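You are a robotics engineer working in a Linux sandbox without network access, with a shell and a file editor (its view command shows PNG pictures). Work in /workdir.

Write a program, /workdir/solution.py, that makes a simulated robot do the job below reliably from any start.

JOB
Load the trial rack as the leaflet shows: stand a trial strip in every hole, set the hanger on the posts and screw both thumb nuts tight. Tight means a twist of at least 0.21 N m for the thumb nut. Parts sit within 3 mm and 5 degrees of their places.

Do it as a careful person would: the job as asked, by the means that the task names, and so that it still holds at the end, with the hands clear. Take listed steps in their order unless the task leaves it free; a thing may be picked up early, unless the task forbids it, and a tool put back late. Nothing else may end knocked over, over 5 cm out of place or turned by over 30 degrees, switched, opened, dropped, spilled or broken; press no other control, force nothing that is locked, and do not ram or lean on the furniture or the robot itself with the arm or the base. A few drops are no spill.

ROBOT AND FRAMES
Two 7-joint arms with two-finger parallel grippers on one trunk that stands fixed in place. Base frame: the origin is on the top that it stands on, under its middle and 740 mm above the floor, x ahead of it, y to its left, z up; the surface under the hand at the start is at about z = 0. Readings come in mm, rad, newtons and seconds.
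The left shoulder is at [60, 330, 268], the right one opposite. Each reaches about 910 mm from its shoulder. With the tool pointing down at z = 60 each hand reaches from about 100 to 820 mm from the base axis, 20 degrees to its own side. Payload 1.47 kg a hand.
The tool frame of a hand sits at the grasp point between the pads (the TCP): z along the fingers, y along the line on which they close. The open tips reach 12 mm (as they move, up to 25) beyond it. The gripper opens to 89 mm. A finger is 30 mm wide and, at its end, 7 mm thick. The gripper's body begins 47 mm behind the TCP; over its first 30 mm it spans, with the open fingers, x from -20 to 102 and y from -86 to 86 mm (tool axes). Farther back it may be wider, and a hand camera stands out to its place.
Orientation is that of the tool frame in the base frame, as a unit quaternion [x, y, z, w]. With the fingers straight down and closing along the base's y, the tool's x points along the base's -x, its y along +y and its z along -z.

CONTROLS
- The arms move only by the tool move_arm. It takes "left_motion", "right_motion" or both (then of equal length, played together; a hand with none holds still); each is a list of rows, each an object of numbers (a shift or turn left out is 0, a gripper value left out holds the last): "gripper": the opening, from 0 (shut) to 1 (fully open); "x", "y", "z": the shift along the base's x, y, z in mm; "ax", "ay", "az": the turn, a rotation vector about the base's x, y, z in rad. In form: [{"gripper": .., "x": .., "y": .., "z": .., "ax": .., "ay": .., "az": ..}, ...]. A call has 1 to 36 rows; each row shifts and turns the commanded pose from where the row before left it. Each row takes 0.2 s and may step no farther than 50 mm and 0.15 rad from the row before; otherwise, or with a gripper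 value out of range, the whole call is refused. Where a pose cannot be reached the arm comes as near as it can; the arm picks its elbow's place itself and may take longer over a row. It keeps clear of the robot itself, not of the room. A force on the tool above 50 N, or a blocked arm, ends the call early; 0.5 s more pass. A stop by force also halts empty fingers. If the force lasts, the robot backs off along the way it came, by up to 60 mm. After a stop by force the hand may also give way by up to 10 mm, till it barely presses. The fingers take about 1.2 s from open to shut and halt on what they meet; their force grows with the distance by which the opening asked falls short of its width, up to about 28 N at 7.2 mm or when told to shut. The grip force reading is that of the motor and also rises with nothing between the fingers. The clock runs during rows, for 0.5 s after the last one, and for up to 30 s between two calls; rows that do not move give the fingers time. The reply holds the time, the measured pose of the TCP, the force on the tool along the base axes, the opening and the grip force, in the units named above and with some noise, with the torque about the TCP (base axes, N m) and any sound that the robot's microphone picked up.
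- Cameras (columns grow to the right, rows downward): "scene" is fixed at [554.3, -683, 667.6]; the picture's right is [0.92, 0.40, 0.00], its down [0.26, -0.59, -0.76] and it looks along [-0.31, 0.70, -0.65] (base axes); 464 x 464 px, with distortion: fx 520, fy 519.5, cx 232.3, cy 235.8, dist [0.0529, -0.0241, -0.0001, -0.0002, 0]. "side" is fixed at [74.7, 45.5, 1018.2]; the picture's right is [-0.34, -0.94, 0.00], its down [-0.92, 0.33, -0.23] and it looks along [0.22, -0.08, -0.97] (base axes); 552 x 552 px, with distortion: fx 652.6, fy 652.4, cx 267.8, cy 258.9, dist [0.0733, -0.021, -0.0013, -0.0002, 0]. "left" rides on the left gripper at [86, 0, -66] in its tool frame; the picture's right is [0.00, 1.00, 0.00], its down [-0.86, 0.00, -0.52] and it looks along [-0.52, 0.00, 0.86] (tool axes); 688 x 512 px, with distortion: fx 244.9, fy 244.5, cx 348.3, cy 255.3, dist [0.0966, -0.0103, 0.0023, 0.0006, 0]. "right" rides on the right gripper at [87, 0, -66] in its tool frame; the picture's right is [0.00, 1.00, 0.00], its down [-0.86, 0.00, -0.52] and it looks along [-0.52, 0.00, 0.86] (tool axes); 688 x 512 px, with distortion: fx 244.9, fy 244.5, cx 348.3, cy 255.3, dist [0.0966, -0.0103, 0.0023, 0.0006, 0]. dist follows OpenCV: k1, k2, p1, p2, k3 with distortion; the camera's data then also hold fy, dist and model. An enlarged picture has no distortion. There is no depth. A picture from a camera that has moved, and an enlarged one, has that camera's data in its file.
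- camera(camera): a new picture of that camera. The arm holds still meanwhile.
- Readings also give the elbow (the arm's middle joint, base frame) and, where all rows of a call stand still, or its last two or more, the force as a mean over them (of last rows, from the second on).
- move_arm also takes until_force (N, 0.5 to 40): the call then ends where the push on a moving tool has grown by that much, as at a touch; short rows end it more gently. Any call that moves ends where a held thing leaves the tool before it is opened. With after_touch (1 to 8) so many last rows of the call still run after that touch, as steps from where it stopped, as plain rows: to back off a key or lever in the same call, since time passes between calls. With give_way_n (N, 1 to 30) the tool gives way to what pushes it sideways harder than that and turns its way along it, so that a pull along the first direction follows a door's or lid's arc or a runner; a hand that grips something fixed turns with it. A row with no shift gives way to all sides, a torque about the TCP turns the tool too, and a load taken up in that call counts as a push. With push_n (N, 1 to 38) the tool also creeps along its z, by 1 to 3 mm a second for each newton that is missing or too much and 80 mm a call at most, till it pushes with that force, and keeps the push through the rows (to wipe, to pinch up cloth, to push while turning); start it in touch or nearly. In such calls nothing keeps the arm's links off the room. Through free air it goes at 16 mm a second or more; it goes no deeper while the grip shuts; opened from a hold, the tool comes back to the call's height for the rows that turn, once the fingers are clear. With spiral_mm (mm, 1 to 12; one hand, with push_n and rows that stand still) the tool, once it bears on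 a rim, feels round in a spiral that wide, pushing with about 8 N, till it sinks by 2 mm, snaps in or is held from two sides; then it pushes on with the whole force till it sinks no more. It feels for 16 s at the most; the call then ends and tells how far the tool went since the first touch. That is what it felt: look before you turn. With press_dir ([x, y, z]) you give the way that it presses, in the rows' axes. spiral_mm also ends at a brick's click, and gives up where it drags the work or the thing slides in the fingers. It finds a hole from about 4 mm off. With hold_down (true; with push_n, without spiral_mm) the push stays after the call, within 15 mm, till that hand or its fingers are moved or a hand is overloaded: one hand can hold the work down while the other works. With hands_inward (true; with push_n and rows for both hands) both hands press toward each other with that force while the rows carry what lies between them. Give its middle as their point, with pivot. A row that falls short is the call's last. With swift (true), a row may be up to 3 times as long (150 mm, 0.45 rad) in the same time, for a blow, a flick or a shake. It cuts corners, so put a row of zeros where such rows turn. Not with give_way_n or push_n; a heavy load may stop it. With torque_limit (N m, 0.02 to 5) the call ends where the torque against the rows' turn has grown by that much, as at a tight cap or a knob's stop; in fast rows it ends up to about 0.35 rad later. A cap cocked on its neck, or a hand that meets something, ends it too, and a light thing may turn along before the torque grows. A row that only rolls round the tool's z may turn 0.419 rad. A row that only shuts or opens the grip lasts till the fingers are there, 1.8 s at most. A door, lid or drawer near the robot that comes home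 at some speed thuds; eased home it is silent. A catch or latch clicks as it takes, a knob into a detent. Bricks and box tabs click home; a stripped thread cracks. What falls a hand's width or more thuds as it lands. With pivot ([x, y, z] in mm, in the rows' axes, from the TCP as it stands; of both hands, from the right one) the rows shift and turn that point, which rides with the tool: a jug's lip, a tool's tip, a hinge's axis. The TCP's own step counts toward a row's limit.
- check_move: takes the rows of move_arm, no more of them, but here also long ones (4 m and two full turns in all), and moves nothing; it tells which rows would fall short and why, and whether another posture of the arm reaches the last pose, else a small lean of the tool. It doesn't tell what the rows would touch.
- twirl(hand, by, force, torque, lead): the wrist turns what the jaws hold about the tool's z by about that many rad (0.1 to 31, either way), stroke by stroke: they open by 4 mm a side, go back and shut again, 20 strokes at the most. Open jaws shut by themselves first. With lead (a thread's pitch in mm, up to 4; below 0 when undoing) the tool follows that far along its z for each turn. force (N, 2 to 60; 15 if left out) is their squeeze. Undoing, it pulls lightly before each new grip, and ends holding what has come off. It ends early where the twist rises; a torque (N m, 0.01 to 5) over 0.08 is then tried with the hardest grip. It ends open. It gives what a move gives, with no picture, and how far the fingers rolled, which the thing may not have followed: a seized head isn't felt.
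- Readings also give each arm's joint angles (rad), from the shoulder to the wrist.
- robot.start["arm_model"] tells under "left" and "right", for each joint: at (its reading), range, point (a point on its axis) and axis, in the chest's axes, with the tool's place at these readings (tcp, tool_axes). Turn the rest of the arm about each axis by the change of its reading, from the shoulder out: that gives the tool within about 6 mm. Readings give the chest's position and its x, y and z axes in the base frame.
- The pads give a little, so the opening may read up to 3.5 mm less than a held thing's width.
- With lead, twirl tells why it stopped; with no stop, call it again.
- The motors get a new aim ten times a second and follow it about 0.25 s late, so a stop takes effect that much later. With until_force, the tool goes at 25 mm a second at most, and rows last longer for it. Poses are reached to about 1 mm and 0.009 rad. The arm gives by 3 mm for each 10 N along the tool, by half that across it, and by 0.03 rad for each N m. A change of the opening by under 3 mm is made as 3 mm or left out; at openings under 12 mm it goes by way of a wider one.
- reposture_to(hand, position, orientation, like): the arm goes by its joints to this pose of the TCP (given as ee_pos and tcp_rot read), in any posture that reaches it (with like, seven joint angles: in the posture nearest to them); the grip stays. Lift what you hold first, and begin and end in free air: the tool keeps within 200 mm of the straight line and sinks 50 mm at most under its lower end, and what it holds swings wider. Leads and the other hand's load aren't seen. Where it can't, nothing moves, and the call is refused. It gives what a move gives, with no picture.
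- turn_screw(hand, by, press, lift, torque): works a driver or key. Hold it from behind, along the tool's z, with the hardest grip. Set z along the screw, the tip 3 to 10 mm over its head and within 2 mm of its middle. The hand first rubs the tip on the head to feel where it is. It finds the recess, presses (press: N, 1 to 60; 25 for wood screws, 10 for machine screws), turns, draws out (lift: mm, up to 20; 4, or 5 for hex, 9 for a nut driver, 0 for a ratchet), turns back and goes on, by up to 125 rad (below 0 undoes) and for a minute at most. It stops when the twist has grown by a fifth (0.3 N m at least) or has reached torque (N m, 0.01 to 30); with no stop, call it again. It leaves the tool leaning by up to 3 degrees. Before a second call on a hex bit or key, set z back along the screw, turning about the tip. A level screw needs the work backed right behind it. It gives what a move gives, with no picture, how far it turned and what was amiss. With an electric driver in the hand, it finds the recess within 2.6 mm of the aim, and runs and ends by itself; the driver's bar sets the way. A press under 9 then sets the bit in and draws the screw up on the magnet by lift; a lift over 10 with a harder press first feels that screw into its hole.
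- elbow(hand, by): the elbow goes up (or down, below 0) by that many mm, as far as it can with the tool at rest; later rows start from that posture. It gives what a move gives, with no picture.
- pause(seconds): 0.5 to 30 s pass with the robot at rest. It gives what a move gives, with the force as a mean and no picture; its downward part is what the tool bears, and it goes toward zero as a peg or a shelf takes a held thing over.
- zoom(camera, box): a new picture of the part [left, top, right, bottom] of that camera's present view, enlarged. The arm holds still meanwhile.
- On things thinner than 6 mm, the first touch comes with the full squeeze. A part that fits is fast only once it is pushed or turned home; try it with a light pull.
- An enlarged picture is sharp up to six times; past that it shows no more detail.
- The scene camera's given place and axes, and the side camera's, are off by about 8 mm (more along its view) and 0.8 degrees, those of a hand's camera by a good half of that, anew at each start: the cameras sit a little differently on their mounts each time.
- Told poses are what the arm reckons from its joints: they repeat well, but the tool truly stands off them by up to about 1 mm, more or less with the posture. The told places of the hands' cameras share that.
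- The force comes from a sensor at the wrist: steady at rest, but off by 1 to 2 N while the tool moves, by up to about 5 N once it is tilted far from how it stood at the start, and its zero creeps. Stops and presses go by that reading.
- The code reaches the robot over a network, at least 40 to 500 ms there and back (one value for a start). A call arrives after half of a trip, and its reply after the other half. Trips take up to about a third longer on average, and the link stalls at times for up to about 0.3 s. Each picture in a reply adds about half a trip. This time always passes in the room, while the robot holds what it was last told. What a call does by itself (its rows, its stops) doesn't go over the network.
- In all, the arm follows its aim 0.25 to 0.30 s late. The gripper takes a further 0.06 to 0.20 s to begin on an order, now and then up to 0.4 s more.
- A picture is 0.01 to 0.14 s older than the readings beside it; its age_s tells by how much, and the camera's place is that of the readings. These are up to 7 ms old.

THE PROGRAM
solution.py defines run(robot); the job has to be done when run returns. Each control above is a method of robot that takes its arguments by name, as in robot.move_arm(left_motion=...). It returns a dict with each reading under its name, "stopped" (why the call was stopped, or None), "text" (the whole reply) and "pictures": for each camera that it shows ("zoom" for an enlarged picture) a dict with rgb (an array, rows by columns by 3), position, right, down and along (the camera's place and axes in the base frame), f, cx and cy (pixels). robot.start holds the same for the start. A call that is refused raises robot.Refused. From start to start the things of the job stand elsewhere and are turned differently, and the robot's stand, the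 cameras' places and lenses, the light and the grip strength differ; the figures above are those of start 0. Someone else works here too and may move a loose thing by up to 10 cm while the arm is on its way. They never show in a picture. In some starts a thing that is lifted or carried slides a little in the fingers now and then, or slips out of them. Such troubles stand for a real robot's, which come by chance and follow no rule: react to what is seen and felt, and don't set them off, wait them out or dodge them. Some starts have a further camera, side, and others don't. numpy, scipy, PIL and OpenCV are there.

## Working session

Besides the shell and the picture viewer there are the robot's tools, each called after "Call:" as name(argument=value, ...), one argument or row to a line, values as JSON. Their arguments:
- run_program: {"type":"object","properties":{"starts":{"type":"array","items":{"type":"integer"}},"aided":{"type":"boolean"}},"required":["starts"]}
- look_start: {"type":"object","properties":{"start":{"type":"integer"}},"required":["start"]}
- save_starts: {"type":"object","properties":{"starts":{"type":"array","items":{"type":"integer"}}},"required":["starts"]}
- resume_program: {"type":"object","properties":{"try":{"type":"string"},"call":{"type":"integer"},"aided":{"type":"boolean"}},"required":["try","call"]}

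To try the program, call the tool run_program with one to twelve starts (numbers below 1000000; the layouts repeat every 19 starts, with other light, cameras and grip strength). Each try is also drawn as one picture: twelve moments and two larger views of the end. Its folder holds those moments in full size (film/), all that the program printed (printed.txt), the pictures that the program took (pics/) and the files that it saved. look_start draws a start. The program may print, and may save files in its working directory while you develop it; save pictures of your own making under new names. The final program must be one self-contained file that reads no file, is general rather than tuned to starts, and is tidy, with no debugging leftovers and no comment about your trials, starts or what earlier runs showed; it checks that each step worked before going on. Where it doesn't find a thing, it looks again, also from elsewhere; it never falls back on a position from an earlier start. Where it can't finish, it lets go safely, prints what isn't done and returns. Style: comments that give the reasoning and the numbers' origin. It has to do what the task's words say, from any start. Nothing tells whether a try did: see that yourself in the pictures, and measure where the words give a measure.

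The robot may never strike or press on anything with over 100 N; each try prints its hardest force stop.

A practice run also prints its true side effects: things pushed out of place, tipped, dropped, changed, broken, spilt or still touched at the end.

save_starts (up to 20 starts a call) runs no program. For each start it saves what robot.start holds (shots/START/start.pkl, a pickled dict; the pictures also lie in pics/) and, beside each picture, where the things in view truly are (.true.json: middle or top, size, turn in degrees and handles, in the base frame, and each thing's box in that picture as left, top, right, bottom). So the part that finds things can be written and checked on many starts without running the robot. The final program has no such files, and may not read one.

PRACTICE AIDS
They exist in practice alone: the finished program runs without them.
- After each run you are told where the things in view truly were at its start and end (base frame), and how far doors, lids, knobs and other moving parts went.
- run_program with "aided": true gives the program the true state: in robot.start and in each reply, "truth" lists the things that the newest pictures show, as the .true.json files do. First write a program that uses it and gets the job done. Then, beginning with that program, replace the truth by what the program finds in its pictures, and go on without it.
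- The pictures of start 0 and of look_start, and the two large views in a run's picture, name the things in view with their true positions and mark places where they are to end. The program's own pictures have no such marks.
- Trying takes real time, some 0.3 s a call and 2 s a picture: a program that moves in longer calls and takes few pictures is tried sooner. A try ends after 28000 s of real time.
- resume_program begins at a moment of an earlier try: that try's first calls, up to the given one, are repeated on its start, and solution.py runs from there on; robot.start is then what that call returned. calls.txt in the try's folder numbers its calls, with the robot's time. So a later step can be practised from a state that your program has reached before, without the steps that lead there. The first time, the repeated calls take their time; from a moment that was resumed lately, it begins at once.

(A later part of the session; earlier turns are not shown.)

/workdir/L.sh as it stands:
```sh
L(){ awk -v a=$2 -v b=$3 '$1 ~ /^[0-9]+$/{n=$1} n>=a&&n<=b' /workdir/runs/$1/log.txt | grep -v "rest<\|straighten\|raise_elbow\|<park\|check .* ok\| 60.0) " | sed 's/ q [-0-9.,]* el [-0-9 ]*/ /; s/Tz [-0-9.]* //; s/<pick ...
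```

Call:
run_program(
  starts=[140,143,144,145,147,148,151,149,150,135,139],
  aided=true,
)

```text
start 140: the program ran to its end; ended at 1736 s after 1049 calls; force stops 0; side effects: none; picture: runs/032_start140/film.png
truly, at the start (base frame, mm): trial strip middle [248.0, 264.0, 14.0], turned -91.0 degrees; trial strip middle [282.0, 261.0, 14.0], turned -90.0 degrees; trial strip middle [308.0, 265.0, 14.0], turned -88.0 degrees; trial strip middle [350.0, 268.0, 14.0], turned -85.0 degrees; trial strip middle [384.0, 267.0, 14.0], turned -87.0 degrees; trial strip middle [418.0, 261.0, 14.0], turned -89.0 degrees; trial strip middle [452.0, 270.0, 14.0], turned -85.0 degrees; trial strip middle [248.0, -209.0, 14.0], turned -91.0 degrees; trial strip middle [277.0, -205.0, 14.0], turned -98.0 degrees; trial strip middle [333.0, -205.0, 14.0], turned -89.0 degrees; trial strip middle [367.0, -203.0, 14.0], turned -95.0 degrees; trial strip middle [401.0, -203.0, 14.0], turned -95.0 degrees; trial strip middle [435.0, -203.0, 14.0], turned -90.0 degrees; rack hanger middle [251.0, 37.0, 66.0], turned -89.0 degrees; thumb nut middle [196.0, 195.0, 7.0], turned -29.0 degrees; thumb nut middle [489.0, -77.0, 7.0], turned -12.0 degrees
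truly, at the end (base frame, mm): trial strip middle [343.0, -38.0, 60.0], turned -141.0 degrees; trial strip middle [343.0, -15.0, 60.0], turned -144.0 degrees; trial strip middle [343.0, 7.0, 60.0], turned -143.0 degrees; trial strip middle [344.0, 29.0, 60.0], turned -144.0 degrees; trial strip middle [344.0, 51.0, 60.0], turned -143.0 degrees; trial strip middle [343.0, 73.0, 60.0], turned -142.0 degrees; trial strip middle [343.0, 95.0, 60.0], turned -144.0 degrees; trial strip middle [366.0, 84.0, 60.0], turned 26.0 degrees; trial strip middle [366.0, 62.0, 60.0], turned 23.0 degrees; trial strip middle [365.0, 40.0, 60.0], turned 25.0 degrees; trial strip middle [365.0, 18.0, 60.0], turned 25.0 degrees; trial strip middle [366.0, -4.0, 60.0], turned 24.0 degrees; trial strip middle [365.0, -26.0, 60.0], turned 26.0 degrees; rack hanger middle [354.0, 29.0, 178.0], turned -90.0 degrees; thumb nut middle [354.0, -64.0, 122.0], turned -122.0 degrees; thumb nut middle [354.0, 122.0, 122.0], turned -48.0 degrees
[902] Trying again: the nut did not come tight.
[1047] Done: the rack is loaded and both nuts are tight.
real 2708 s

start 143: the program ran to its end; ended at 1825 s after 1116 calls; force stops 0; side effects: none; picture: runs/032_start143/film.png
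truly, at the start (base frame, mm): trial strip middle [248.0, 314.0, 14.0], turned -91.0 degrees; trial strip middle [282.0, 311.0, 14.0], turned -90.0 degrees; trial strip middle [316.0, 312.0, 14.0], turned -89.0 degrees; trial strip middle [350.0, 318.0, 14.0], turned -85.0 degrees; trial strip middle [384.0, 317.0, 14.0], turned -87.0 degrees; trial strip middle [417.0, 309.0, 14.0], turned -88.0 degrees; trial strip middle [452.0, 320.0, 14.0], turned -85.0 degrees; trial strip middle [249.0, -160.0, 14.0], turned -100.0 degrees; trial strip middle [299.0, -158.0, 14.0], turned -93.0 degrees; trial strip middle [333.0, -155.0, 14.0], turned -89.0 degrees; trial strip middle [367.0, -153.0, 14.0], turned -95.0 degrees; trial strip middle [401.0, -153.0, 14.0], turned -95.0 degrees; trial strip middle [435.0, -153.0, 14.0], turned -90.0 degrees; rack hanger middle [205.0, 54.0, 66.0], turned 64.0 degrees; thumb nut middle [377.0, 429.0, 7.0], turned 70.0 degrees; thumb nut middle [462.0, 88.0, 7.0], turned -5.0 degrees
truly, at the end (base frame, mm): trial strip middle [344.0, 36.0, 60.0], turned -96.0 degrees; trial strip middle [343.0, 58.0, 60.0], turned -93.0 degrees; trial strip middle [344.0, 80.0, 60.0], turned -94.0 degrees; trial strip middle [344.0, 102.0, 60.0], turned -95.0 degrees; trial strip middle [344.0, 123.0, 60.0], turned -95.0 degrees; trial strip middle [344.0, 145.0, 60.0], turned -95.0 degrees; trial strip middle [343.0, 13.0, 60.0], turned -94.0 degrees; trial strip middle [367.0, 135.0, 60.0], turned 85.0 degrees; trial strip middle [367.0, 112.0, 60.0], turned 85.0 degrees; trial strip middle [366.0, 90.0, 60.0], turned 85.0 degrees; trial strip middle [366.0, 69.0, 60.0], turned 86.0 degrees; trial strip middle [366.0, 46.0, 60.0], turned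 87.0 degrees; trial strip middle [366.0, 24.0, 60.0], turned 87.0 degrees; rack hanger middle [356.0, 80.0, 178.0], turned -91.0 degrees; thumb nut middle [354.0, -14.0, 122.0], turned 17.0 degrees; thumb nut middle [356.0, 172.0, 122.0], turned 18.0 degrees
[691] Trying again: the nut was not gripped squarely.
[1068] Trying again: the nut did not come tight.
[1114] Done: the rack is loaded and both nuts are tight.
real 2923 s

start 144: the program ran to its end; ended at 1742 s after 1064 calls; force stops 0; side effects: none; picture: runs/032_start144/film.png
truly, at the start (base frame, mm): trial strip middle [198.0, 214.0, 14.0], turned -91.0 degrees; trial strip middle [232.0, 211.0, 14.0], turned -90.0 degrees; trial strip middle [266.0, 212.0, 14.0], turned -89.0 degrees; trial strip middle [300.0, 218.0, 14.0], turned -85.0 degrees; trial strip middle [334.0, 217.0, 14.0], turned -87.0 degrees; trial strip middle [368.0, 211.0, 14.0], turned -89.0 degrees; trial strip middle [402.0, 220.0, 14.0], turned -85.0 degrees; trial strip middle [215.0, -258.0, 14.0], turned -93.0 degrees; trial strip middle [256.0, -255.0, 14.0], turned -94.0 degrees; trial strip middle [283.0, -255.0, 14.0], turned -89.0 degrees; trial strip middle [311.0, -255.0, 14.0], turned -92.0 degrees; trial strip middle [351.0, -253.0, 14.0], turned -95.0 degrees; trial strip middle [400.0, -256.0, 14.0], turned -87.0 degrees; rack hanger middle [158.0, 11.0, 66.0], turned -93.0 degrees; thumb nut middle [129.0, 209.0, 7.0], turned 160.0 degrees; thumb nut middle [40.0, -147.0, 7.0], turned 57.0 degrees
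truly, at the end (base frame, mm): trial strip middle [293.0, -85.0, 60.0], turned 89.0 degrees; trial strip middle [294.0, -64.0, 60.0], turned 89.0 degrees; trial strip middle [294.0, -42.0, 60.0], turned 89.0 degrees; trial strip middle [294.0, -19.0, 60.0], turned 89.0 degrees; trial strip middle [294.0, 2.0, 60.0], turned 89.0 degrees; trial strip middle [295.0, 24.0, 60.0], turned 89.0 degrees; trial strip middle [295.0, 46.0, 60.0], turned 88.0 degrees; trial strip middle [317.0, 35.0, 60.0], turned -89.0 degrees; trial strip middle [317.0, 14.0, 60.0], turned -90.0 degrees; trial strip middle [316.0, -9.0, 60.0], turned -91.0 degrees; trial strip middle [316.0, -31.0, 60.0], turned -91.0 degrees; trial strip middle [315.0, -52.0, 60.0], turned -91.0 degrees; trial strip middle [316.0, -75.0, 60.0], turned -92.0 degrees; rack hanger middle [305.0, -20.0, 178.0], turned -91.0 degrees; thumb nut middle [306.0, 74.0, 122.0], turned 129.0 degrees; thumb nut middle [304.0, -112.0, 122.0], turned -37.0 degrees
[1020] Trying again: the nut did not come tight.
[1062] Done: the rack is loaded and both nuts are tight.
real 2876 s

start 145: the program ran to its end; ended at 1894 s after 1089 calls; force stops 0; side effects: none; picture: runs/032_start145/film.png
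truly, at the start (base frame, mm): trial strip middle [248.0, 264.0, 14.0], turned -91.0 degrees; trial strip middle [282.0, 261.0, 14.0], turned -90.0 degrees; trial strip middle [316.0, 262.0, 14.0], turned -89.0 degrees; trial strip middle [350.0, 268.0, 14.0], turned -85.0 degrees; trial strip middle [384.0, 267.0, 14.0], turned -87.0 degrees; trial strip middle [418.0, 261.0, 14.0], turned -89.0 degrees; trial strip middle [452.0, 270.0, 14.0], turned -85.0 degrees; trial strip middle [265.0, -208.0, 14.0], turned -93.0 degrees; trial strip middle [299.0, -208.0, 14.0], turned -93.0 degrees; trial strip middle [333.0, -205.0, 14.0], turned -89.0 degrees; trial strip middle [367.0, -203.0, 14.0], turned -95.0 degrees; trial strip middle [401.0, -203.0, 14.0], turned -95.0 degrees; trial strip middle [451.0, -204.0, 14.0], turned -86.0 degrees; rack hanger middle [134.0, -104.0, 66.0], turned 16.0 degrees; thumb nut middle [221.0, 145.0, 7.0], turned 170.0 degrees; thumb nut middle [411.0, -284.0, 7.0], turned -107.0 degrees
truly, at the end (base frame, mm): trial strip middle [344.0, -35.0, 60.0], turned 170.0 degrees; trial strip middle [345.0, -13.0, 60.0], turned 174.0 degrees; trial strip middle [344.0, 9.0, 60.0], turned 171.0 degrees; trial strip middle [345.0, 31.0, 60.0], turned 172.0 degrees; trial strip middle [344.0, 53.0, 60.0], turned 173.0 degrees; trial strip middle [344.0, 75.0, 60.0], turned 172.0 degrees; trial strip middle [345.0, 96.0, 60.0], turned 172.0 degrees; trial strip middle [367.0, 85.0, 60.0], turned -11.0 degrees; trial strip middle [367.0, 64.0, 60.0], turned -11.0 degrees; trial strip middle [366.0, 42.0, 60.0], turned -11.0 degrees; trial strip middle [367.0, 20.0, 60.0], turned -13.0 degrees; trial strip middle [367.0, -2.0, 60.0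], turned -10.0 degrees; trial strip middle [367.0, -24.0, 60.0], turned -13.0 degrees; rack hanger middle [356.0, 32.0, 178.0], turned -90.0 degrees; thumb nut middle [356.0, 124.0, 122.0], turned 130.0 degrees; thumb nut middle [356.0, -62.0, 122.0], turned -139.0 degrees
[897] Trying again: the nut did not come tight.
[1087] Done: the rack is loaded and both nuts are tight.
real 3095 s

start 147: the program ran to its end; ended at 1815 s after 852 calls; force stops 0; side effects: none; picture: runs/032_start147/film.png
truly, at the start (base frame, mm): trial strip middle [248.0, 314.0, 14.0], turned -91.0 degrees; trial strip middle [283.0, 307.0, 14.0], turned -87.0 degrees; trial strip middle [316.0, 312.0, 14.0], turned -89.0 degrees; trial strip middle [350.0, 318.0, 14.0], turned -85.0 degrees; trial strip middle [392.0, 314.0, 14.0], turned -83.0 degrees; trial strip middle [418.0, 311.0, 14.0], turned -89.0 degrees; trial strip middle [452.0, 320.0, 14.0], turned -85.0 degrees; trial strip middle [265.0, -158.0, 14.0], turned -93.0 degrees; trial strip middle [299.0, -158.0, 14.0], turned -93.0 degrees; trial strip middle [333.0, -157.0, 14.0], turned -85.0 degrees; trial strip middle [371.0, -153.0, 14.0], turned -96.0 degrees; trial strip middle [401.0, -153.0, 14.0], turned -95.0 degrees; trial strip middle [435.0, -153.0, 14.0], turned -90.0 degrees; rack hanger middle [249.0, 63.0, 66.0], turned -93.0 degrees; thumb nut middle [183.0, 269.0, 7.0], turned -177.0 degrees; thumb nut middle [140.0, 49.0, 7.0], turned 104.0 degrees
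truly, at the end (base frame, mm): trial strip middle [344.0, 15.0, 60.0], turned -56.0 degrees; trial strip middle [344.0, 37.0, 60.0], turned -54.0 degrees; trial strip middle [343.0, 58.0, 60.0], turned -54.0 degrees; trial strip middle [344.0, 81.0, 60.0], turned -54.0 degrees; trial strip middle [344.0, 103.0, 60.0], turned -53.0 degrees; trial strip middle [345.0, 125.0, 60.0], turned -54.0 degrees; trial strip middle [345.0, 147.0, 60.0], turned -54.0 degrees; trial strip middle [366.0, 135.0, 60.0], turned 130.0 degrees; trial strip middle [366.0, 113.0, 60.0], turned 130.0 degrees; trial strip middle [365.0, 91.0, 60.0], turned 130.0 degrees; trial strip middle [366.0, 69.0, 60.0], turned 130.0 degrees; trial strip middle [366.0, 48.0, 60.0], turned 130.0 degrees; trial strip middle [366.0, 25.0, 60.0], turned 129.0 degrees; rack hanger middle [355.0, 81.0, 178.0], turned -90.0 degrees; thumb nut middle [354.0, -12.0, 122.0], turned 143.0 degrees; thumb nut middle [355.0, 174.0, 122.0], turned 106.0 degrees
[850] Done: the rack is loaded and both nuts are tight.
real 2470 s

start 148: the program ran to its end; ended at 1757 s after 1023 calls; force stops 0; side effects: none; picture: runs/032_start148/film.png
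truly, at the start (base frame, mm): trial strip middle [198.0, 164.0, 14.0], turned -91.0 degrees; trial strip middle [231.0, 159.0, 14.0], turned -89.0 degrees; trial strip middle [266.0, 162.0, 14.0], turned -89.0 degrees; trial strip middle [300.0, 168.0, 14.0], turned -85.0 degrees; trial strip middle [336.0, 166.0, 14.0], turned -91.0 degrees; trial strip middle [368.0, 161.0, 14.0], turned -89.0 degrees; trial strip middle [402.0, 170.0, 14.0], turned -85.0 degrees; trial strip middle [215.0, -308.0, 14.0], turned -93.0 degrees; trial strip middle [249.0, -308.0, 14.0], turned -93.0 degrees; trial strip middle [283.0, -305.0, 14.0], turned -89.0 degrees; trial strip middle [311.0, -307.0, 14.0], turned -93.0 degrees; trial strip middle [351.0, -303.0, 14.0], turned -95.0 degrees; trial strip middle [385.0, -303.0, 14.0], turned -90.0 degrees; rack hanger middle [171.0, -41.0, 66.0], turned 97.0 degrees; thumb nut middle [363.0, 303.0, 7.0], turned -29.0 degrees; thumb nut middle [69.0, -163.0, 7.0], turned -72.0 degrees
truly, at the end (base frame, mm): trial strip middle [293.0, -136.0, 60.0], turned -110.0 degrees; trial strip middle [293.0, -114.0, 60.0], turned -110.0 degrees; trial strip middle [293.0, -91.0, 60.0], turned -109.0 degrees; trial strip middle [294.0, -69.0, 60.0], turned -109.0 degrees; trial strip middle [293.0, -47.0, 60.0], turned -109.0 degrees; trial strip middle [294.0, -26.0, 60.0], turned -109.0 degrees; trial strip middle [294.0, -3.0, 60.0], turned -110.0 degrees; trial strip middle [317.0, -15.0, 60.0], turned 72.0 degrees; trial strip middle [316.0, -36.0, 60.0], turned 69.0 degrees; trial strip middle [315.0, -58.0, 60.0], turned 71.0 degrees; trial strip middle [316.0, -79.0, 60.0], turned -95.0 degrees; trial strip middle [315.0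, -103.0, 60.0], turned 70.0 degrees; trial strip middle [315.0, -125.0, 60.0], turned 70.0 degrees; rack hanger middle [305.0, -70.0, 178.0], turned -90.0 degrees; thumb nut middle [304.0, -162.0, 122.0], turned -136.0 degrees; thumb nut middle [306.0, 24.0, 122.0], turned -120.0 degrees
[882] Trying again: the nut did not come tight.
[1021] Done: the rack is loaded and both nuts are tight.
real 2764 s

start 151: the program ran to its end; ended at 2002 s after 1053 calls; force stops 0; side effects: none; picture: runs/032_start151/film.png
truly, at the start (base frame, mm): trial strip middle [198.0, 214.0, 14.0], turned -91.0 degrees; trial strip middle [225.0, 210.0, 14.0], turned -93.0 degrees; trial strip middle [266.0, 212.0, 14.0], turned -89.0 degrees; trial strip middle [300.0, 218.0, 14.0], turned -85.0 degrees; trial strip middle [334.0, 217.0, 14.0], turned -87.0 degrees; trial strip middle [368.0, 211.0, 14.0], turned -89.0 degrees; trial strip middle [402.0, 220.0, 14.0], turned -85.0 degrees; trial strip middle [210.0, -259.0, 14.0], turned -95.0 degrees; trial strip middle [249.0, -258.0, 14.0], turned -93.0 degrees; trial strip middle [283.0, -255.0, 14.0], turned -89.0 degrees; trial strip middle [317.0, -253.0, 14.0], turned -95.0 degrees; trial strip middle [351.0, -253.0, 14.0], turned -95.0 degrees; trial strip middle [385.0, -253.0, 14.0], turned -90.0 degrees; rack hanger middle [183.0, -39.0, 66.0], turned 68.0 degrees; thumb nut middle [428.0, -4.0, 7.0], turned -7.0 degrees; thumb nut middle [94.0, 112.0, 7.0], turned -152.0 degrees
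truly, at the end (base frame, mm): trial strip middle [293.0, -86.0, 60.0], turned -6.0 degrees; trial strip middle [293.0, -64.0, 60.0], turned -19.0 degrees; trial strip middle [294.0, -43.0, 60.0], turned -27.0 degrees; trial strip middle [292.0, -20.0, 60.0], turned -25.0 degrees; trial strip middle [294.0, 1.0, 60.0], turned -22.0 degrees; trial strip middle [293.0, 24.0, 60.0], turned -26.0 degrees; trial strip middle [293.0, 45.0, 60.0], turned -26.0 degrees; trial strip middle [315.0, 35.0, 60.0], turned 148.0 degrees; trial strip middle [316.0, 13.0, 60.0], turned 157.0 degrees; trial strip middle [316.0, -9.0, 60.0], turned 162.0 degrees; trial strip middle [315.0, -31.0, 60.0], turned 165.0 degrees; trial strip middle [315.0, -53.0, 60.0], turned 157.0 degrees; trial strip middle [315.0, -76.0, 60.0], turned 164.0 degrees; rack hanger middle [305.0, -19.0, 178.0], turned -90.0 degrees; thumb nut middle [304.0, 73.0, 122.0], turned 18.0 degrees; thumb nut middle [304.0, -113.0, 122.0], turned 139.0 degrees
[890] Trying again: the nut did not come tight.
[1051] Done: the rack is loaded and both nuts are tight.
real 3010 s

start 149: the program ran to its end; ended at 1241 s after 716 calls; force stops 0; side effects: none; picture: runs/032_start149/film.png
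truly, at the start (base frame, mm): trial strip middle [147.0, 113.0, 14.0], turned -91.0 degrees; trial strip middle [182.0, 111.0, 14.0], turned -90.0 degrees; trial strip middle [216.0, 112.0, 14.0], turned -89.0 degrees; trial strip middle [250.0, 118.0, 14.0], turned -85.0 degrees; trial strip middle [284.0, 117.0, 14.0], turned -87.0 degrees; trial strip middle [318.0, 111.0, 14.0], turned -89.0 degrees; trial strip middle [352.0, 120.0, 14.0], turned -85.0 degrees; trial strip middle [170.0, -359.0, 14.0], turned -92.0 degrees; trial strip middle [199.0, -358.0, 14.0], turned -93.0 degrees; trial strip middle [238.0, -355.0, 14.0], turned -84.0 degrees; trial strip middle [267.0, -353.0, 14.0], turned -95.0 degrees; trial strip middle [301.0, -353.0, 14.0], turned -95.0 degrees; trial strip middle [355.0, -353.0, 14.0], turned -83.0 degrees; rack hanger middle [140.0, -55.0, 66.0], turned -90.0 degrees; thumb nut middle [69.0, -217.0, 7.0], turned 76.0 degrees; thumb nut middle [377.0, -177.0, 7.0], turned -99.0 degrees
truly, at the end (base frame, mm): trial strip middle [244.0, -165.0, 60.0], turned 90.0 degrees; trial strip middle [244.0, -142.0, 60.0], turned 93.0 degrees; trial strip middle [244.0, -121.0, 60.0], turned 93.0 degrees; trial strip middle [243.0, -98.0, 60.0], turned 19.0 degrees; trial strip middle [244.0, -76.0, 60.0], turned 93.0 degrees; trial strip middle [244.0, -54.0, 60.0], turned 93.0 degrees; trial strip middle [266.0, -65.0, 60.0], turned 93.0 degrees; trial strip middle [170.0, -359.0, 14.0], turned -92.0 degrees; trial strip middle [266.0, -87.0, 60.0], turned -87.0 degrees; trial strip middle [266.0, -109.0, 60.0], turned -87.0 degrees; trial strip middle [267.0, -131.0, 60.0], turned -87.0 degrees; trial strip middle [267.0, -153.0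, 60.0], turned -87.0 degrees; trial strip middle [266.0, -175.0, 60.0], turned -87.0 degrees; rack hanger middle [140.0, -55.0, 66.0], turned -90.0 degrees; thumb nut middle [69.0, -217.0, 7.0], turned 76.0 degrees; thumb nut middle [377.0, -177.0, 7.0], turned -99.0 degrees
[716] Stopped, because no strip was found that could be picked up. Not done: strip 13, the hanger, putting on the left nut, tightening the left nut, putting on the right nut, tightening the right nut.
real 1672 s

start 150: the program ran to its end; ended at 1749 s after 1064 calls; force stops 0; side effects: none; picture: runs/032_start150/film.png
truly, at the start (base frame, mm): trial strip middle [198.0, 164.0, 14.0], turned -91.0 degrees; trial strip middle [232.0, 161.0, 14.0], turned -90.0 degrees; trial strip middle [266.0, 162.0, 14.0], turned -89.0 degrees; trial strip middle [300.0, 168.0, 14.0], turned -85.0 degrees; trial strip middle [334.0, 167.0, 14.0], turned -87.0 degrees; trial strip middle [368.0, 161.0, 14.0], turned -89.0 degrees; trial strip middle [402.0, 170.0, 14.0], turned -85.0 degrees; trial strip middle [215.0, -308.0, 14.0], turned -93.0 degrees; trial strip middle [249.0, -308.0, 14.0], turned -93.0 degrees; trial strip middle [276.0, -306.0, 14.0], turned -95.0 degrees; trial strip middle [317.0, -303.0, 14.0], turned -95.0 degrees; trial strip middle [351.0, -303.0, 14.0], turned -95.0 degrees; trial strip middle [385.0, -303.0, 14.0], turned -90.0 degrees; rack hanger middle [176.0, -61.0, 66.0], turned 89.0 degrees; thumb nut middle [407.0, 34.0, 7.0], turned -97.0 degrees; thumb nut middle [68.0, -180.0, 7.0], turned -90.0 degrees
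truly, at the end (base frame, mm): trial strip middle [293.0, -137.0, 60.0], turned -99.0 degrees; trial strip middle [293.0, -115.0, 60.0], turned -100.0 degrees; trial strip middle [293.0, -92.0, 60.0], turned -99.0 degrees; trial strip middle [293.0, -71.0, 60.0], turned -99.0 degrees; trial strip middle [293.0, -48.0, 60.0], turned -101.0 degrees; trial strip middle [293.0, -27.0, 60.0], turned -100.0 degrees; trial strip middle [293.0, -5.0, 60.0], turned -101.0 degrees; trial strip middle [315.0, -16.0, 60.0], turned 82.0 degrees; trial strip middle [315.0, -37.0, 60.0], turned 83.0 degrees; trial strip middle [316.0, -60.0, 60.0], turned 79.0 degrees; trial strip middle [315.0, -81.0, 60.0], turned 82.0 degrees; trial strip middle [315.0, -104.0, 60.0], turned 79.0 degrees; trial strip middle [315.0, -125.0, 60.0], turned 85.0 degrees; rack hanger middle [304.0, -70.0, 178.0], turned -89.0 degrees; thumb nut middle [304.0, 22.0, 122.0], turned -105.0 degrees; thumb nut middle [304.0, -164.0, 122.0], turned 179.0 degrees
[922] Trying again: the nut did not come tight.
[1062] Done: the rack is loaded and both nuts are tight.
real 2915 s

start 135: the program ran to its end; ended at 1940 s after 901 calls; force stops 0; side effects: none; picture: runs/032_start135/film.png
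truly, at the start (base frame, mm): trial strip middle [201.0, 216.0, 14.0], turned -88.0 degrees; trial strip middle [228.0, 211.0, 14.0], turned -88.0 degrees; trial strip middle [263.0, 214.0, 14.0], turned -91.0 degrees; trial strip middle [300.0, 217.0, 14.0], turned -83.0 degrees; trial strip middle [334.0, 217.0, 14.0], turned -87.0 degrees; trial strip middle [368.0, 211.0, 14.0], turned -89.0 degrees; trial strip middle [402.0, 220.0, 14.0], turned -85.0 degrees; trial strip middle [205.0, -261.0, 14.0], turned -98.0 degrees; trial strip middle [246.0, -254.0, 14.0], turned -97.0 degrees; trial strip middle [283.0, -255.0, 14.0], turned -89.0 degrees; trial strip middle [312.0, -254.0, 14.0], turned -92.0 degrees; trial strip middle [352.0, -254.0, 14.0], turned -91.0 degrees; trial strip middle [385.0, -253.0, 14.0], turned -90.0 degrees; rack hanger middle [204.0, -51.0, 66.0], turned 86.0 degrees; thumb nut middle [234.0, 103.0, 7.0], turned -36.0 degrees; thumb nut middle [112.0, -82.0, 7.0], turned -27.0 degrees
truly, at the end (base frame, mm): trial strip middle [294.0, -85.0, 60.0], turned 38.0 degrees; trial strip middle [293.0, -63.0, 60.0], turned 38.0 degrees; trial strip middle [294.0, -41.0, 60.0], turned 38.0 degrees; trial strip middle [294.0, -19.0, 60.0], turned 38.0 degrees; trial strip middle [294.0, 2.0, 60.0], turned 38.0 degrees; trial strip middle [294.0, 24.0, 60.0], turned 37.0 degrees; trial strip middle [294.0, 47.0, 60.0], turned 38.0 degrees; trial strip middle [317.0, 35.0, 60.0], turned -130.0 degrees; trial strip middle [317.0, 14.0, 60.0], turned -141.0 degrees; trial strip middle [316.0, -8.0, 60.0], turned -141.0 degrees; trial strip middle [316.0, -30.0, 60.0], turned -141.0 degrees; trial strip middle [316.0, -53.0, 60.0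], turned -141.0 degrees; trial strip middle [316.0, -75.0, 60.0], turned -141.0 degrees; rack hanger middle [305.0, -19.0, 178.0], turned -91.0 degrees; thumb nut middle [306.0, 73.0, 122.0], turned -60.0 degrees; thumb nut middle [304.0, -112.0, 122.0], turned -49.0 degrees
[899] Done: the rack is loaded and both nuts are tight.
real 2687 s

start 139: the program ran to its end; ended at 1701 s after 1011 calls; force stops 1, the hardest at 50 N; side effects: none; picture: runs/032_start139/film.png
truly, at the start (base frame, mm): trial strip middle [256.0, 165.0, 14.0], turned -94.0 degrees; trial strip middle [291.0, 157.0, 14.0], turned -89.0 degrees; trial strip middle [316.0, 162.0, 14.0], turned -89.0 degrees; trial strip middle [355.0, 164.0, 14.0], turned -88.0 degrees; trial strip middle [384.0, 166.0, 14.0], turned -87.0 degrees; trial strip middle [418.0, 161.0, 14.0], turned -89.0 degrees; trial strip middle [452.0, 170.0, 14.0], turned -85.0 degrees; trial strip middle [251.0, -312.0, 14.0], turned -95.0 degrees; trial strip middle [299.0, -308.0, 14.0], turned -93.0 degrees; trial strip middle [333.0, -305.0, 14.0], turned -89.0 degrees; trial strip middle [367.0, -303.0, 14.0], turned -95.0 degrees; trial strip middle [401.0, -303.0, 14.0], turned -95.0 degrees; trial strip middle [435.0, -303.0, 14.0], turned -90.0 degrees; rack hanger middle [230.0, -100.0, 66.0], turned -89.0 degrees; thumb nut middle [259.0, 41.0, 7.0], turned 20.0 degrees; thumb nut middle [159.0, -91.0, 7.0], turned 71.0 degrees
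truly, at the end (base frame, mm): trial strip middle [343.0, -136.0, 60.0], turned -81.0 degrees; trial strip middle [343.0, -115.0, 60.0], turned -81.0 degrees; trial strip middle [344.0, -93.0, 60.0], turned -81.0 degrees; trial strip middle [344.0, -71.0, 60.0], turned -81.0 degrees; trial strip middle [344.0, -49.0, 60.0], turned -81.0 degrees; trial strip middle [344.0, -27.0, 60.0], turned -81.0 degrees; trial strip middle [344.0, -4.0, 60.0], turned -81.0 degrees; trial strip middle [366.0, -16.0, 60.0], turned 98.0 degrees; trial strip middle [365.0, -38.0, 60.0], turned 99.0 degrees; trial strip middle [365.0, -59.0, 60.0], turned 99.0 degrees; trial strip middle [366.0, -81.0, 60.0], turned 99.0 degrees; trial strip middle [364.0, -104.0, 60.0], turned 99.0 degrees; trial strip middle [365.0, -126.0, 60.0], turned 99.0 degrees; rack hanger middle [355.0, -72.0, 178.0], turned -91.0 degrees; thumb nut middle [355.0, 22.0, 122.0], turned -2.0 degrees; thumb nut middle [354.0, -164.0, 122.0], turned 51.0 degrees
[1009] Done: the rack is loaded and both nuts are tight.
real 2473 s
```

```bash
cd /workdir; grep "tighten" runs/032_start140/log.txt | grep -v "check\|park\|grip<tighten" | sed 's/ q [-0-9.,]* el [-0-9 ]*/ /; s/  */ /g; s/<tighten//; s/STOP stopped in//; s/(right hand.*//' | cut -c1-130 | sed -n '4,75p'
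```

```text
665 1119 R move [352.2 122.8 179. ] -148.2 [-0.4 0. ] F 0.2 0.3 0.4 Tz 0.0 op 37.3 
666 1121 R feel [352.8 122.9 144. ] -147.8 [-0. 0.5] F 0.1 0.5 0.4 Tz 0.0 op 37.3 
667 1122 R rest<settle [352.8 123.1 144.3] -147.8 [0. 0.4] F 0.2 0.5 0.3 Tz 0.0 op 37.3 
668 1123 R settle [353.3 121.7 143.3] -147.8 [0. 0.4] F 0.2 0.7 0.3 Tz 0.0 op 37.3 
669 1124 R rest<settle [353.2 121.7 143.2] -147.8 [0. 0.4] F 0.1 0.5 0.5 Tz 0.0 op 37.3 
670 1125 R settle [353.4 122.7 141.8] -147.8 [0. 0.4] F 0.0 -0.2 0.6 Tz 0.0 op 37.3 
671 1126 R rest<settle [352.9 123. 141.8] -147.8 [0. 0.4] F 0.0 0.3 0.5 Tz 0.0 op 37.3 
672 1127 R settle [352.8 122.8 140.8] -147.8 [0. 0.4] F 0.2 0.4 0.7 Tz 0.0 op 37.3 
674 1136 R turn [353.9 122.1 140.4] -12.7 [-0. -0.3] F 1.6 -0.5 0.6 Tz -0.04 op 27.2  row 28 
676 1140 R turn [353.6 122.3 140.4] -147.6 [-0.4 0.2] F 0.4 0.3 0.5 Tz 0.0 op 37.3 
677 1141 R rest<twist [353.7 122.3 140.2] -148.0 [-0.4 0.2] F 0.3 0.3 0.5 Tz 0.0 op 37.3 
678 1143 R grip<twist [353.7 122.2 140.3] -148.0 [-0.4 0.2] F 0.3 0.3 0.9 Tz 0.0 op 27.2 
679 1144 R turn<twist [353.7 122.3 140.3] -151.8 [-0.3 0.3] F 0.4 0.3 0.8 Tz 0.02 op 27.2 
680 1145 R turn<twist [353.7 122.3 140.3] -155.6 [-0.3 0.3] F -0.1 0.4 0.7 Tz 0.01 op 27.2 
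681 1146 R turn<twist [353.7 122.3 140.2] -159.9 [-0.3 0.3] F 0.2 0.4 0.4 Tz 0.01 op 27.2 
682 1148 R turn<twist [353.7 122.3 140.2] -163.8 [-0.3 0.3] F -0.1 0.7 0.6 Tz 0.02 op 27.2 
683 1149 R turn<twist [353.7 122.3 140.2] -167.7 [-0.3 0.3] F -0.3 0.6 0.9 Tz 0.02 op 27.2 
684 1150 R turn<twist [353.7 122.3 140.2] -171.9 [-0.2 0.2] F -0.1 0.3 0.8 Tz 0.03 op 27.2 
685 1151 R turn<twist [353.7 122.3 140.2] -175.8 [-0.2 0.3] F 0.3 0.5 0.7 Tz 0.03 op 27.2 
686 1152 R turn<twist [353.7 122.4 140.2] -179.9 [-0.2 0.3] F 0.2 0.4 0.5 Tz 0.02 op 27.2 
687 1154 R turn<twist [353.7 122.4 140.2] 176.3 [-0.2 0.4] F -0.1 0.4 0.5 Tz 0.02 op 27.2 
688 1155 R turn<twist [353.7 122.4 140.2] 172.5 [-0.1 0.4] F -0.2 0.5 0.6 Tz 0.03 op 27.2 
689 1156 R turn<twist [353.7 122.4 140.2] 168.3 [-0.2 0.4] F 0.2 0.3 0.4 Tz 0.07 op 27.2 
690 1158 R turn<twist [353.7 122.4 140.2] 164.5 [-0.1 0.2] F 0.5 0.2 0.8 Tz 0.09 op 27.2 
691 1159 R turn<twist [353.7 122.4 140.2] 160.5 [0. 0.2] F 0.3 0.2 0.5 Tz 0.08 op 27.2 
692 1160 R turn<twist [353.7 122.4 140.2] 156.7 [-0.1 0.2] F -0.3 0.5 0.5 Tz 0.11 op 27.2 
693 1161 R turn<twist [353.7 122.4 140.2] 152.6 [-0.1 0.1] F -0.5 0.5 0.6 Tz 0.12 op 27.2 
695 1164 R turn [353.4 122.3 140.2] -147.3 [-0.1 0.1] F 0.3 0.5 0.4 Tz -0.01 op 37.3 
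697 1167 R turn [353.7 122.5 140.2] 162.4 [0. 0.2] F -0.1 0.4 0.8 Tz -0.06 op 25.9  row 7 
699 1170 R turn [354.1 122.2 140. ] -147.7 [-0.1 0.1] F 0.2 0.5 0.6 Tz -0.01 op 36.7 
700 1171 R rest<twist [353.8 122.2 139.7] -147.8 [-0.1 0.1] F 0.0 0.4 0.2 Tz -0.01 op 36.7 
701 1172 R grip<twist [353.7 122.2 140.5] -147.8 [-0.1 -0. ] F -0.1 0.2 1.2 Tz 0.0 op 26.8 
702 1173 R turn<twist [354. 122.4 140.4] -151.8 [-0.1 -0. ] F 0.2 0.3 0.9 Tz 0.01 op 25.9 
703 1174 R turn<twist [354. 122.4 140.4] -155.8 [-0.1 -0. ] F -0.2 0.1 0.6 Tz 0.01 op 25.9 
704 1176 R turn<twist [354. 122.3 140.4] -159.9 [-0.1 -0.1] F 0.1 0.7 0.7 Tz 0.01 op 25.9 
705 1177 R turn<twist [354. 122.3 140.4] -163.8 [-0.1 -0.1] F -0.3 0.0 0.7 Tz 0.01 op 25.9 
706 1178 R turn<twist [354. 122.3 140.4] -167.6 [-0.1 -0.1] F -0.3 0.1 0.8 Tz 0.01 op 25.9 
707 1179 R turn<twist [354. 122.3 140.4] -171.5 [-0.1 -0.1] F -0.4 0.0 0.3 Tz 0.02 op 25.9 
708 1180 R turn<twist [354. 122.3 140.4] -175.6 [ 0. -0.1] F -0.2 0.2 0.7 Tz 0.02 op 25.9 
709 1182 R turn<twist [354. 122.3 140.4] -179.8 [ 0. -0.1] F -0.4 0.3 0.8 Tz 0.02 op 25.9 
710 1183 R turn<twist [354. 122.3 140.4] 176.6 [-0. -0.1] F 0.0 0.1 0.5 Tz 0.01 op 25.9 
711 1184 R turn<twist [354. 122.3 140.4] 172.5 [-0. -0.1] F 0.9 0.0 0.4 Tz 0.01 op 25.9 
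712 1186 R turn<twist [354. 122.3 140.4] 168.3 [-0. -0.1] F 0.3 0.1 0.7 Tz 0.02 op 25.9 
713 1187 R turn<twist [354. 122.3 140.3] 164.4 [-0. -0.1] F 0.1 0.0 0.6 Tz 0.0 op 25.9 
714 1188 R turn<twist [354. 122.2 140.3] 160.7 [ 0.1 -0.1] F -0.5 0.5 0.8 Tz 0.02 op 25.9 
715 1189 R turn<twist [354. 122.2 140.3] 156.6 [-0. -0.1] F 0.1 0.1 1.0 Tz 0.01 op 25.9 
716 1190 R turn<twist [354. 122.2 140.3] 152.6 [-0. -0.1] F 0.3 0.1 0.6 Tz 0.01 op 25.9 
718 1193 R turn [353.8 122.5 140. ] -147.6 [-0.2 -0.1] F -0.2 0.5 0.5 Tz 0.0 op 36.7 
720 1197 R turn [354. 122.4 140.1] 155.5 [ 0. -0.] F 0.3 0.2 0.7 Tz -0.04 op 27.5  row 9 
722 1199 R turn [354.3 122.1 139.9] -147.6 [-0.1 -0.1] F -0.1 0.3 0.5 Tz -0.01 op 37.6 
723 1200 R rest<twist [354.3 122.4 139.9] -148.0 [-0.1 -0.1] F 0.0 0.5 0.5 Tz -0.01 op 37.6 
724 1201 R grip<twist [354.2 122.5 140.2] -148.0 [-0.1 -0.1] F -0.2 0.8 1.2 Tz -0.01 op 27.5 
725 1203 R turn<twist [354.3 122.5 140.2] -151.6 [ 0. -0.1] F -0.1 0.5 1.1 Tz 0.01 op 27.5 
726 1204 R turn<twist [354.3 122.5 140.1] -155.8 [-0.1 -0.1] F -0.1 0.4 0.7 Tz 0.02 op 27.5 
727 1205 R turn<twist [354.3 122.5 140.1] -159.6 [ 0. -0.1] F 0.1 0.2 0.4 Tz 0.02 op 27.5 
728 1206 R turn<twist [354.3 122.5 140.1] -163.8 [-0.1 -0.1] F -0.1 0.3 0.7 Tz 0.02 op 27.5 
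729 1208 R turn<twist [354.3 122.5 140.1] -167.7 [-0.1 -0.1] F -0.4 0.5 0.5 Tz 0.02 op 27.5 
730 1209 R turn<twist [354.3 122.5 140.1] -171.6 [-0.1 -0.1] F 0.0 0.5 0.6 Tz 0.01 op 27.5 
731 1210 R turn<twist [354.3 122.4 140.1] -175.5 [-0.1 -0.1] F 0.1 0.3 0.7 Tz 0.01 op 27.5 
732 1211 R turn<twist [354.3 122.4 140.1] -179.7 [-0.1 -0.1] F -0.1 0.4 0.6 Tz 0.02 op 27.5 
733 1212 R turn<twist [354.3 122.4 140.1] 176.3 [-0.1 -0.1] F 0.0 0.3 0.7 Tz 0.03 op 27.5 
734 1214 R turn<twist [354.3 122.4 140.1] 172.7 [-0.1 -0.1] F 0.2 0.2 0.5 Tz 0.03 op 27.5 
735 1215 R turn<twist [354.3 122.4 140. ] 168.6 [-0.1 -0.1] F -0.2 0.5 0.8 Tz 0.03 op 27.5 
736 1216 R turn<twist [354.3 122.4 140. ] 164.3 [-0.1 -0.1] F -0.2 0.3 0.5 Tz 0.07 op 27.5 
737 1217 R turn<twist [354.3 122.4 140. ] 160.5 [-0.1 -0.1] F 0.2 0.2 0.4 Tz 0.08 op 27.5 
738 1219 R turn<twist [354.3 122.4 140. ] 156.5 [-0. -0.1] F 0.2 0.2 0.7 Tz 0.08 op 27.5 
739 1220 R turn<twist [354.3 122.3 140. ] 152.7 [-0. -0.1] F -0.3 0.2 0.6 Tz 0.09 op 27.5 
741 1222 R turn [353.5 122.7 140. ] -147.6 [-0.1 -0.1] F 0.0 0.4 0.5 Tz -0.01 op 36.4 
743 1226 R turn [353.8 122.8 140.1] 167.4 [-0.1 -0.1] F 0.2 0.5 0.7 Tz -0.04 op 25.9  row 7 
745 1228 R turn [353.8 122.8 139.9] -147.8 [-0.1 -0.1] F 0.0 0.5 0.3 Tz -0.01 op 36.7 
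746 1230 R rest<twist [353.9 122.7 139.9] -147.8 [-0.1 -0.1] F 0.1 0.7 0.3 Tz 0.0 op 36.7 
747 1231 R grip<twist [353.9 122.7 140.3] -147.8 [-0.1 -0.1] F 0.3 0.3 0.8 Tz -0.01 op 25.9 
```

```bash
cd /workdir; grep -B8 -A6 "STOP.*\(50 N\|above\|limit\)" runs/032_start139/log.txt | grep -v "^ *T " | sed 's/ q [-0-9.,]* el [-0-9 ]*/ /; s/  */ /g' | cut -c1-330 | head -30; echo; grep -c "fall short" runs/032_start149/log.txt; grep "fall short" runs/032_start149/log.txt | cut -d' ' -f2- | sed 's/[0-9.]\+/N/g' | sort | uniq -c | sort -rn | head; grep "fall short" runs/032_start149/log.txt | sed -n '1,3p;38,40p'
```

```text
570 check left ok
571 929 L move<travel<pick_up<stand_strip [289.8 156.3 182. ] 91.1 [-0.2 0.1] F -0.2 0.7 0.2 Tz -0.02 op 14.8 
572 931 L raise_elbow<travel<pick_up<stand_strip [290.5 155.3 182.6] 91.0 [-0.2 -0. ] F -0.4 0.7 0.3 Tz -0.02 op 14.8 
573 935 L feel<reach_in<pick_up<stand_strip [289.9 155.9 89.5] 91.0 [-0.2 -0. ] F -0.1 0.7 0.5 Tz -0.02 op 14.8 
574 936 L rest<look<pick_up<stand_strip [289.9 155.8 89.6] 90.9 [-0.2 -0. ] F -0.1 0.7 0.5 Tz -0.02 op 14.8 
575 ZOOM 66 left look<pick_up<stand_strip
 fit strip [289.78 155.6 14.57] yaw 90.7 d [-0.29 0.13 -1.48 0. 0. 0.04] share 1.00
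576 937 L move<pick_up<stand_strip [289.8 155.8 82.3] 90.4 [0.1 0.4] F -0.2 0.8 0.4 Tz -0.02 op 14.8 
577 940 L feel<reach_in<pick_up<stand_strip [289.9 155.5 38.3] 90.9 [ 0.2 -0.2] F -0.3 0.8 1.1 Tz -0.02 op 14.8 STOP stopped in row 10 (left hand): the force on the tool passed its limit at 50 N (the readings are from after the stop); the commanded pose is now the measured one stops so far: 1, the hardest at 50 N
578 941 L move<pick_up<stand_strip [289.7 160.6 82.7] 90.9 [-0.2 -0.2] F -0.3 0.6 0.3 Tz -0.02 op 14.8 stops so far: 1, the hardest at 50 N
579 944 L feel<reach_in<pick_up<stand_strip [289.2 160.4 31.9] 90.9 [-0. 0.2] F -0.1 0.5 0.5 Tz -0.02 op 14.8 stops so far: 1, the hardest at 50 N
580 945 L grip<pick_up<stand_strip [289.2 160.4 31.9] 90.9 [-0. 0.2] F -0.2 0.6 0.4 Tz -0.02 op 4.4 stops so far: 1, the hardest at 50 N
581 950 L move<hand_over<stand_strip [330.7 207.8 245.2] 89.8 [-90. 0.] F -0.5 0.5 1.0 Tz 0.04 op 4.4 stops so far: 1, the hardest at 50 N
582 955 R move<travel<hand_over<stand_strip [330.9 189.7 345.8] -90.0 [-0.3 -0. ] F -0.3 0.6 -0.4 Tz 0.0 op 22.1 stops so far: 1, the hardest at 50 N
583 958 R feel<hand_over<stand_strip [329.5 189.7 302. ] -90.0 [0.5 0.2] F -0.5 0.2 0.0 Tz 0.0 op 22.1 stops so far: 1, the hardest at 50 N
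--
592 971 R move<seat<stand_strip [ 342.4 -113.3 220.7] -90.0 [-0.1 -0.4] F -0.2 0.2 0.1 Tz 0.0 op 4.4 stops so far: 1, the hardest at 50 N
593 974 R sink<seat<stand_strip [ 342.3 -113.1 163.9] -90.2 [-0. -0.3] F -0.5 0.3 0.1 Tz 0.0 op 4.4 stops so far: 1, the hardest at 50 N
594 975 R rest<settle<seat<stand_strip [ 342.3 -113.2 164.2] -90.2 [-0. -0.3] F -0.1 0.4 0.2 Tz 0.0 op 4.4 stops so far: 1, the hardest at 50 N
595 976 R settle<seat<stand_strip [ 340.4 -113.1 162.9] -90.1 [ 0.1 -1.1] F -0.1 0.4 0.0 Tz 0.0 op 4.4 stops so far: 1, the hardest at 50 N
596 977 R rest<settle<seat<stand_strip [ 340.6 -113.1 163. ] -90.1 [ 0.1 -1.1] F -0.2 0.2 0.1 Tz 0.0 op 4.4 stops so far: 1, the hardest at 50 N
597 978 R settle<seat<stand_strip [ 340.2 -115.7 162.1] -90.2 [ 1.2 -1.4] F -0.2 0.3 -0.1 Tz -0.01 op 4.4 stops so far: 1, the hardest at 50 N
598 980 R rest<settle<seat<stand_strip [ 340.2 -115.7 162. ] -90.2 [ 1.2 -1.4] F -0.1 0.2 0.0 Tz -0.01 op 4.4 stops so far: 1, the hardest at 50 N
599 982 R sink<seat<stand_strip [ 340.6 -115.6 152.6] -90.2 [ 1.1 -1.3] F -0.2 0.3 0.1 Tz 0.0 op 4.4 stops so far: 1, the hardest at 50 N
600 985 R sink<seat<stand_strip [ 341.1 -116.1 134.9] -90.2 [ 1.1 -1.3] F -0.3 0.4 0.1 Tz 0.0 op 4.4 STOP stopped in row 11 (right hand): the force on the tool changed by as mu stops so far: 1, the hardest at 50 N
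601 986 R rest<sink<seat<stand_strip [ 341.3 -116. 135.2] -90.2 [ 1.1 -1.3] F -0.4 0.1 0.2 Tz 0.0 op 4.4 stops so far: 1, the hardest at 50 N
602 987 R move<seat<stand_strip [ 340.3 -116.5 168.8] -90.2 [ 1.2 -1.4] F -0.2 0.1 -0.1 Tz 0.0 op 4.4 stops so far: 1, the hardest at 50 N
603 988 R move<seat<stand_strip [ 342.2 -112.9 168.8] -90.2 [-0.1 -0.2] F -0.1 0.2 0.0 Tz 0.0 op 4.4 stops so far: 1, the hardest at 50 N
604 988 R sink<seat<stand_strip [ 342.7 -112.5 163.7] -90.2 [-0.1 -0.2] F -0.2 0.4 0.1 Tz 0.0 op 4.4 stops so far: 1, the hardest at 50 N
605 989 R rest<settle<seat<stand_strip [ 342.6 -112.6 163.9] -90.2 [-0.1 -0.2] F -0.1 0.3 0.0 Tz 0.0 op 4.4 stops so far: 1, the hardest at 50 N

58
     35 check right right hand would fall short: row N (row N: the arm would meet the robot's body; short by N mm and N rad; no clear posture reaches the last pose from here)
     11 check left left hand would fall short: row N, N, N, N (row N: the arm is stretched; short by N mm and N rad; no clear posture reaches the last pose from here)
      6 check left left hand would fall short: row N, N, N (row N: the arm would meet the other arm; short by N mm and N rad; no clear posture reaches the last pose from here)
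      2 check left left hand would fall short: row N, N, N, N (row N: the arm is stretched; short by N mm and N rad; no clear posture reaches the last pose from here; it does wi
      2 check left left hand would fall short: row N, N, N (row N: the arm is stretched; short by N mm and N rad; no clear posture reaches the last pose from here)
      1 check right right hand would fall short: row N (row N: the arm would meet the robot's body; short by N mm and N rad; no clear posture reaches the last pose from here; it does 
      1 check left left hand would fall short: row N, N, N (row N: the arm is stretched; short by N mm and N rad; no clear posture reaches the last pose from here; it does with t
269 check right right hand would fall short: row 4 (row 4: the arm would meet the robot's body; short by 45.0 mm and 0.0 rad; no clear posture reaches the last pose from here)
270 check right right hand would fall short: row 7 (row 7: the arm would meet the robot's body; short by 45.0 mm and 0.0 rad; no clear posture reaches the last pose from here)
271 check right right hand would fall short: row 4 (row 4: the arm would meet the robot's body; short by 38.0 mm and 0.017 rad; no clear posture reaches the last pose from here)
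626 check right right hand would fall short: row 5 (row 5: the arm would meet the robot's body; short by 75.0 mm and 0.0 rad; no clear posture reaches the last pose from here)
627 check right right hand would fall short: row 9 (row 9: the arm would meet the robot's body; short by 75.0 mm and 0.0 rad; no clear posture reaches the last pose from here)
696 check right right hand would fall short: row 5 (row 5: the arm would meet the robot's body; short by 46.0 mm and 0.0 rad; no clear posture reaches the last pose from here)
```

```bash
cd /workdir; ls -d runs/*start{35,54,73,92,130,149} 2>/dev/null; for f in runs/02[3-9]_*/log.txt runs/03*/log.txt; do grep "grip<pick_up<stand_strip" $f | sed 's/\[ */[/g' | awk -v f=$f '{x=substr($5,2)+0; y=$6; d=sqrt((x-60)^2+((y<0?-y:y)-330)^2); if(d<160) print int(d), substr(f,6,13), $0}' | sed 's/grip<pick_up<stand_strip//; s/ F .* op/ op/; s/  */ /g' | cut -c1-130; done | sort -n | head -40; . ./L.sh; L 032_start149 262 275 200
```

```text
runs/017_start35
runs/020_start54
runs/024_start73
runs/025_start92
runs/027_start130
runs/029_start130
runs/030_start130
runs/031_start149
runs/032_start149
121 024_start73/l 102 190 R [177.6 -358.7 33.3] -91.8 [1.1 25. ] op 5.2 q -0.2,0.1,1.5 el -10 -312 557 
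121 027_start130/ 261 451 R [178. -360.2 33.2] -92.1 [0.9 24.7] op 5.2 q -0.2,-0.0,1.5 el -11 -318 557 
122 025_start92/l 215 416 R [180. -356.4 33.7] -92.5 [0.7 24.6] op 5.3 q -0.2,0.0,1.5 el -10 -317 557 
146 025_start92/l 177 344 R [203.8 -356.3 31.6] -93.3 [0.8 15. ] op 5.0 q -0.1,-0.0,1.5 el -41 -316 548 
146 032_start149/ 235 442 R [203.6 -358.6 31.6] -93.1 [1.4 20.1] op 4.8 q -0.2,0.1,1.5 el -4 -308 558 
148 027_start130/ 222 382 R [205.4 -359.2 32.8] -93.5 [1.1 20. ] op 5.2 q -0.2,0.0,1.5 el -6 -320 558 
158 024_start74/l 99 197 R [216.3 -303.4 33.5] 87.3 [-10. 0.6] op 4.6 q 1.2,-1.5,-0.3 el 10 -610 182 
262 ZOOM 35 left look<strip_stands
266 502 R move<travel<look_at<inspect<parts [ 276.5 -297.8 333.6] -44.7 [-0. 0.3] F 0.6 -0.4 0.0 op 88.5 
268 ZOOM 36 right look<look_at<inspect<parts
 best [ 167.22 -359.75 12.55] yaw 87.6 tilt 0.0 to 0 share 1.00
269 check right right hand would fall short: row 4 (row 4: the arm would meet the robot's body; short by 45.0 mm and 0.0 rad; no clear posture reaches the last pose from here)
270 check right right hand would fall short: row 7 (row 7: the arm would meet the robot's body; short by 45.0 mm and 0.0 rad; no clear posture reaches the last pose from here)
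271 check right right hand would fall short: row 4 (row 4: the arm would meet the robot's body; short by 38.0 mm and 0.017 rad; no clear posture reaches the last pose from here)
272 check right right hand would fall short: row 7 (row 7: the arm would meet the robot's body; short by 38.0 mm and 0.017 rad; no clear posture reaches the last pose from here)
275 check left left hand would fall short: row 13, 14, 15 (row 13: the arm is stretched; short by 75.0 mm and 0.192 rad; no clear posture reaches the last pose from here; it does with t
```

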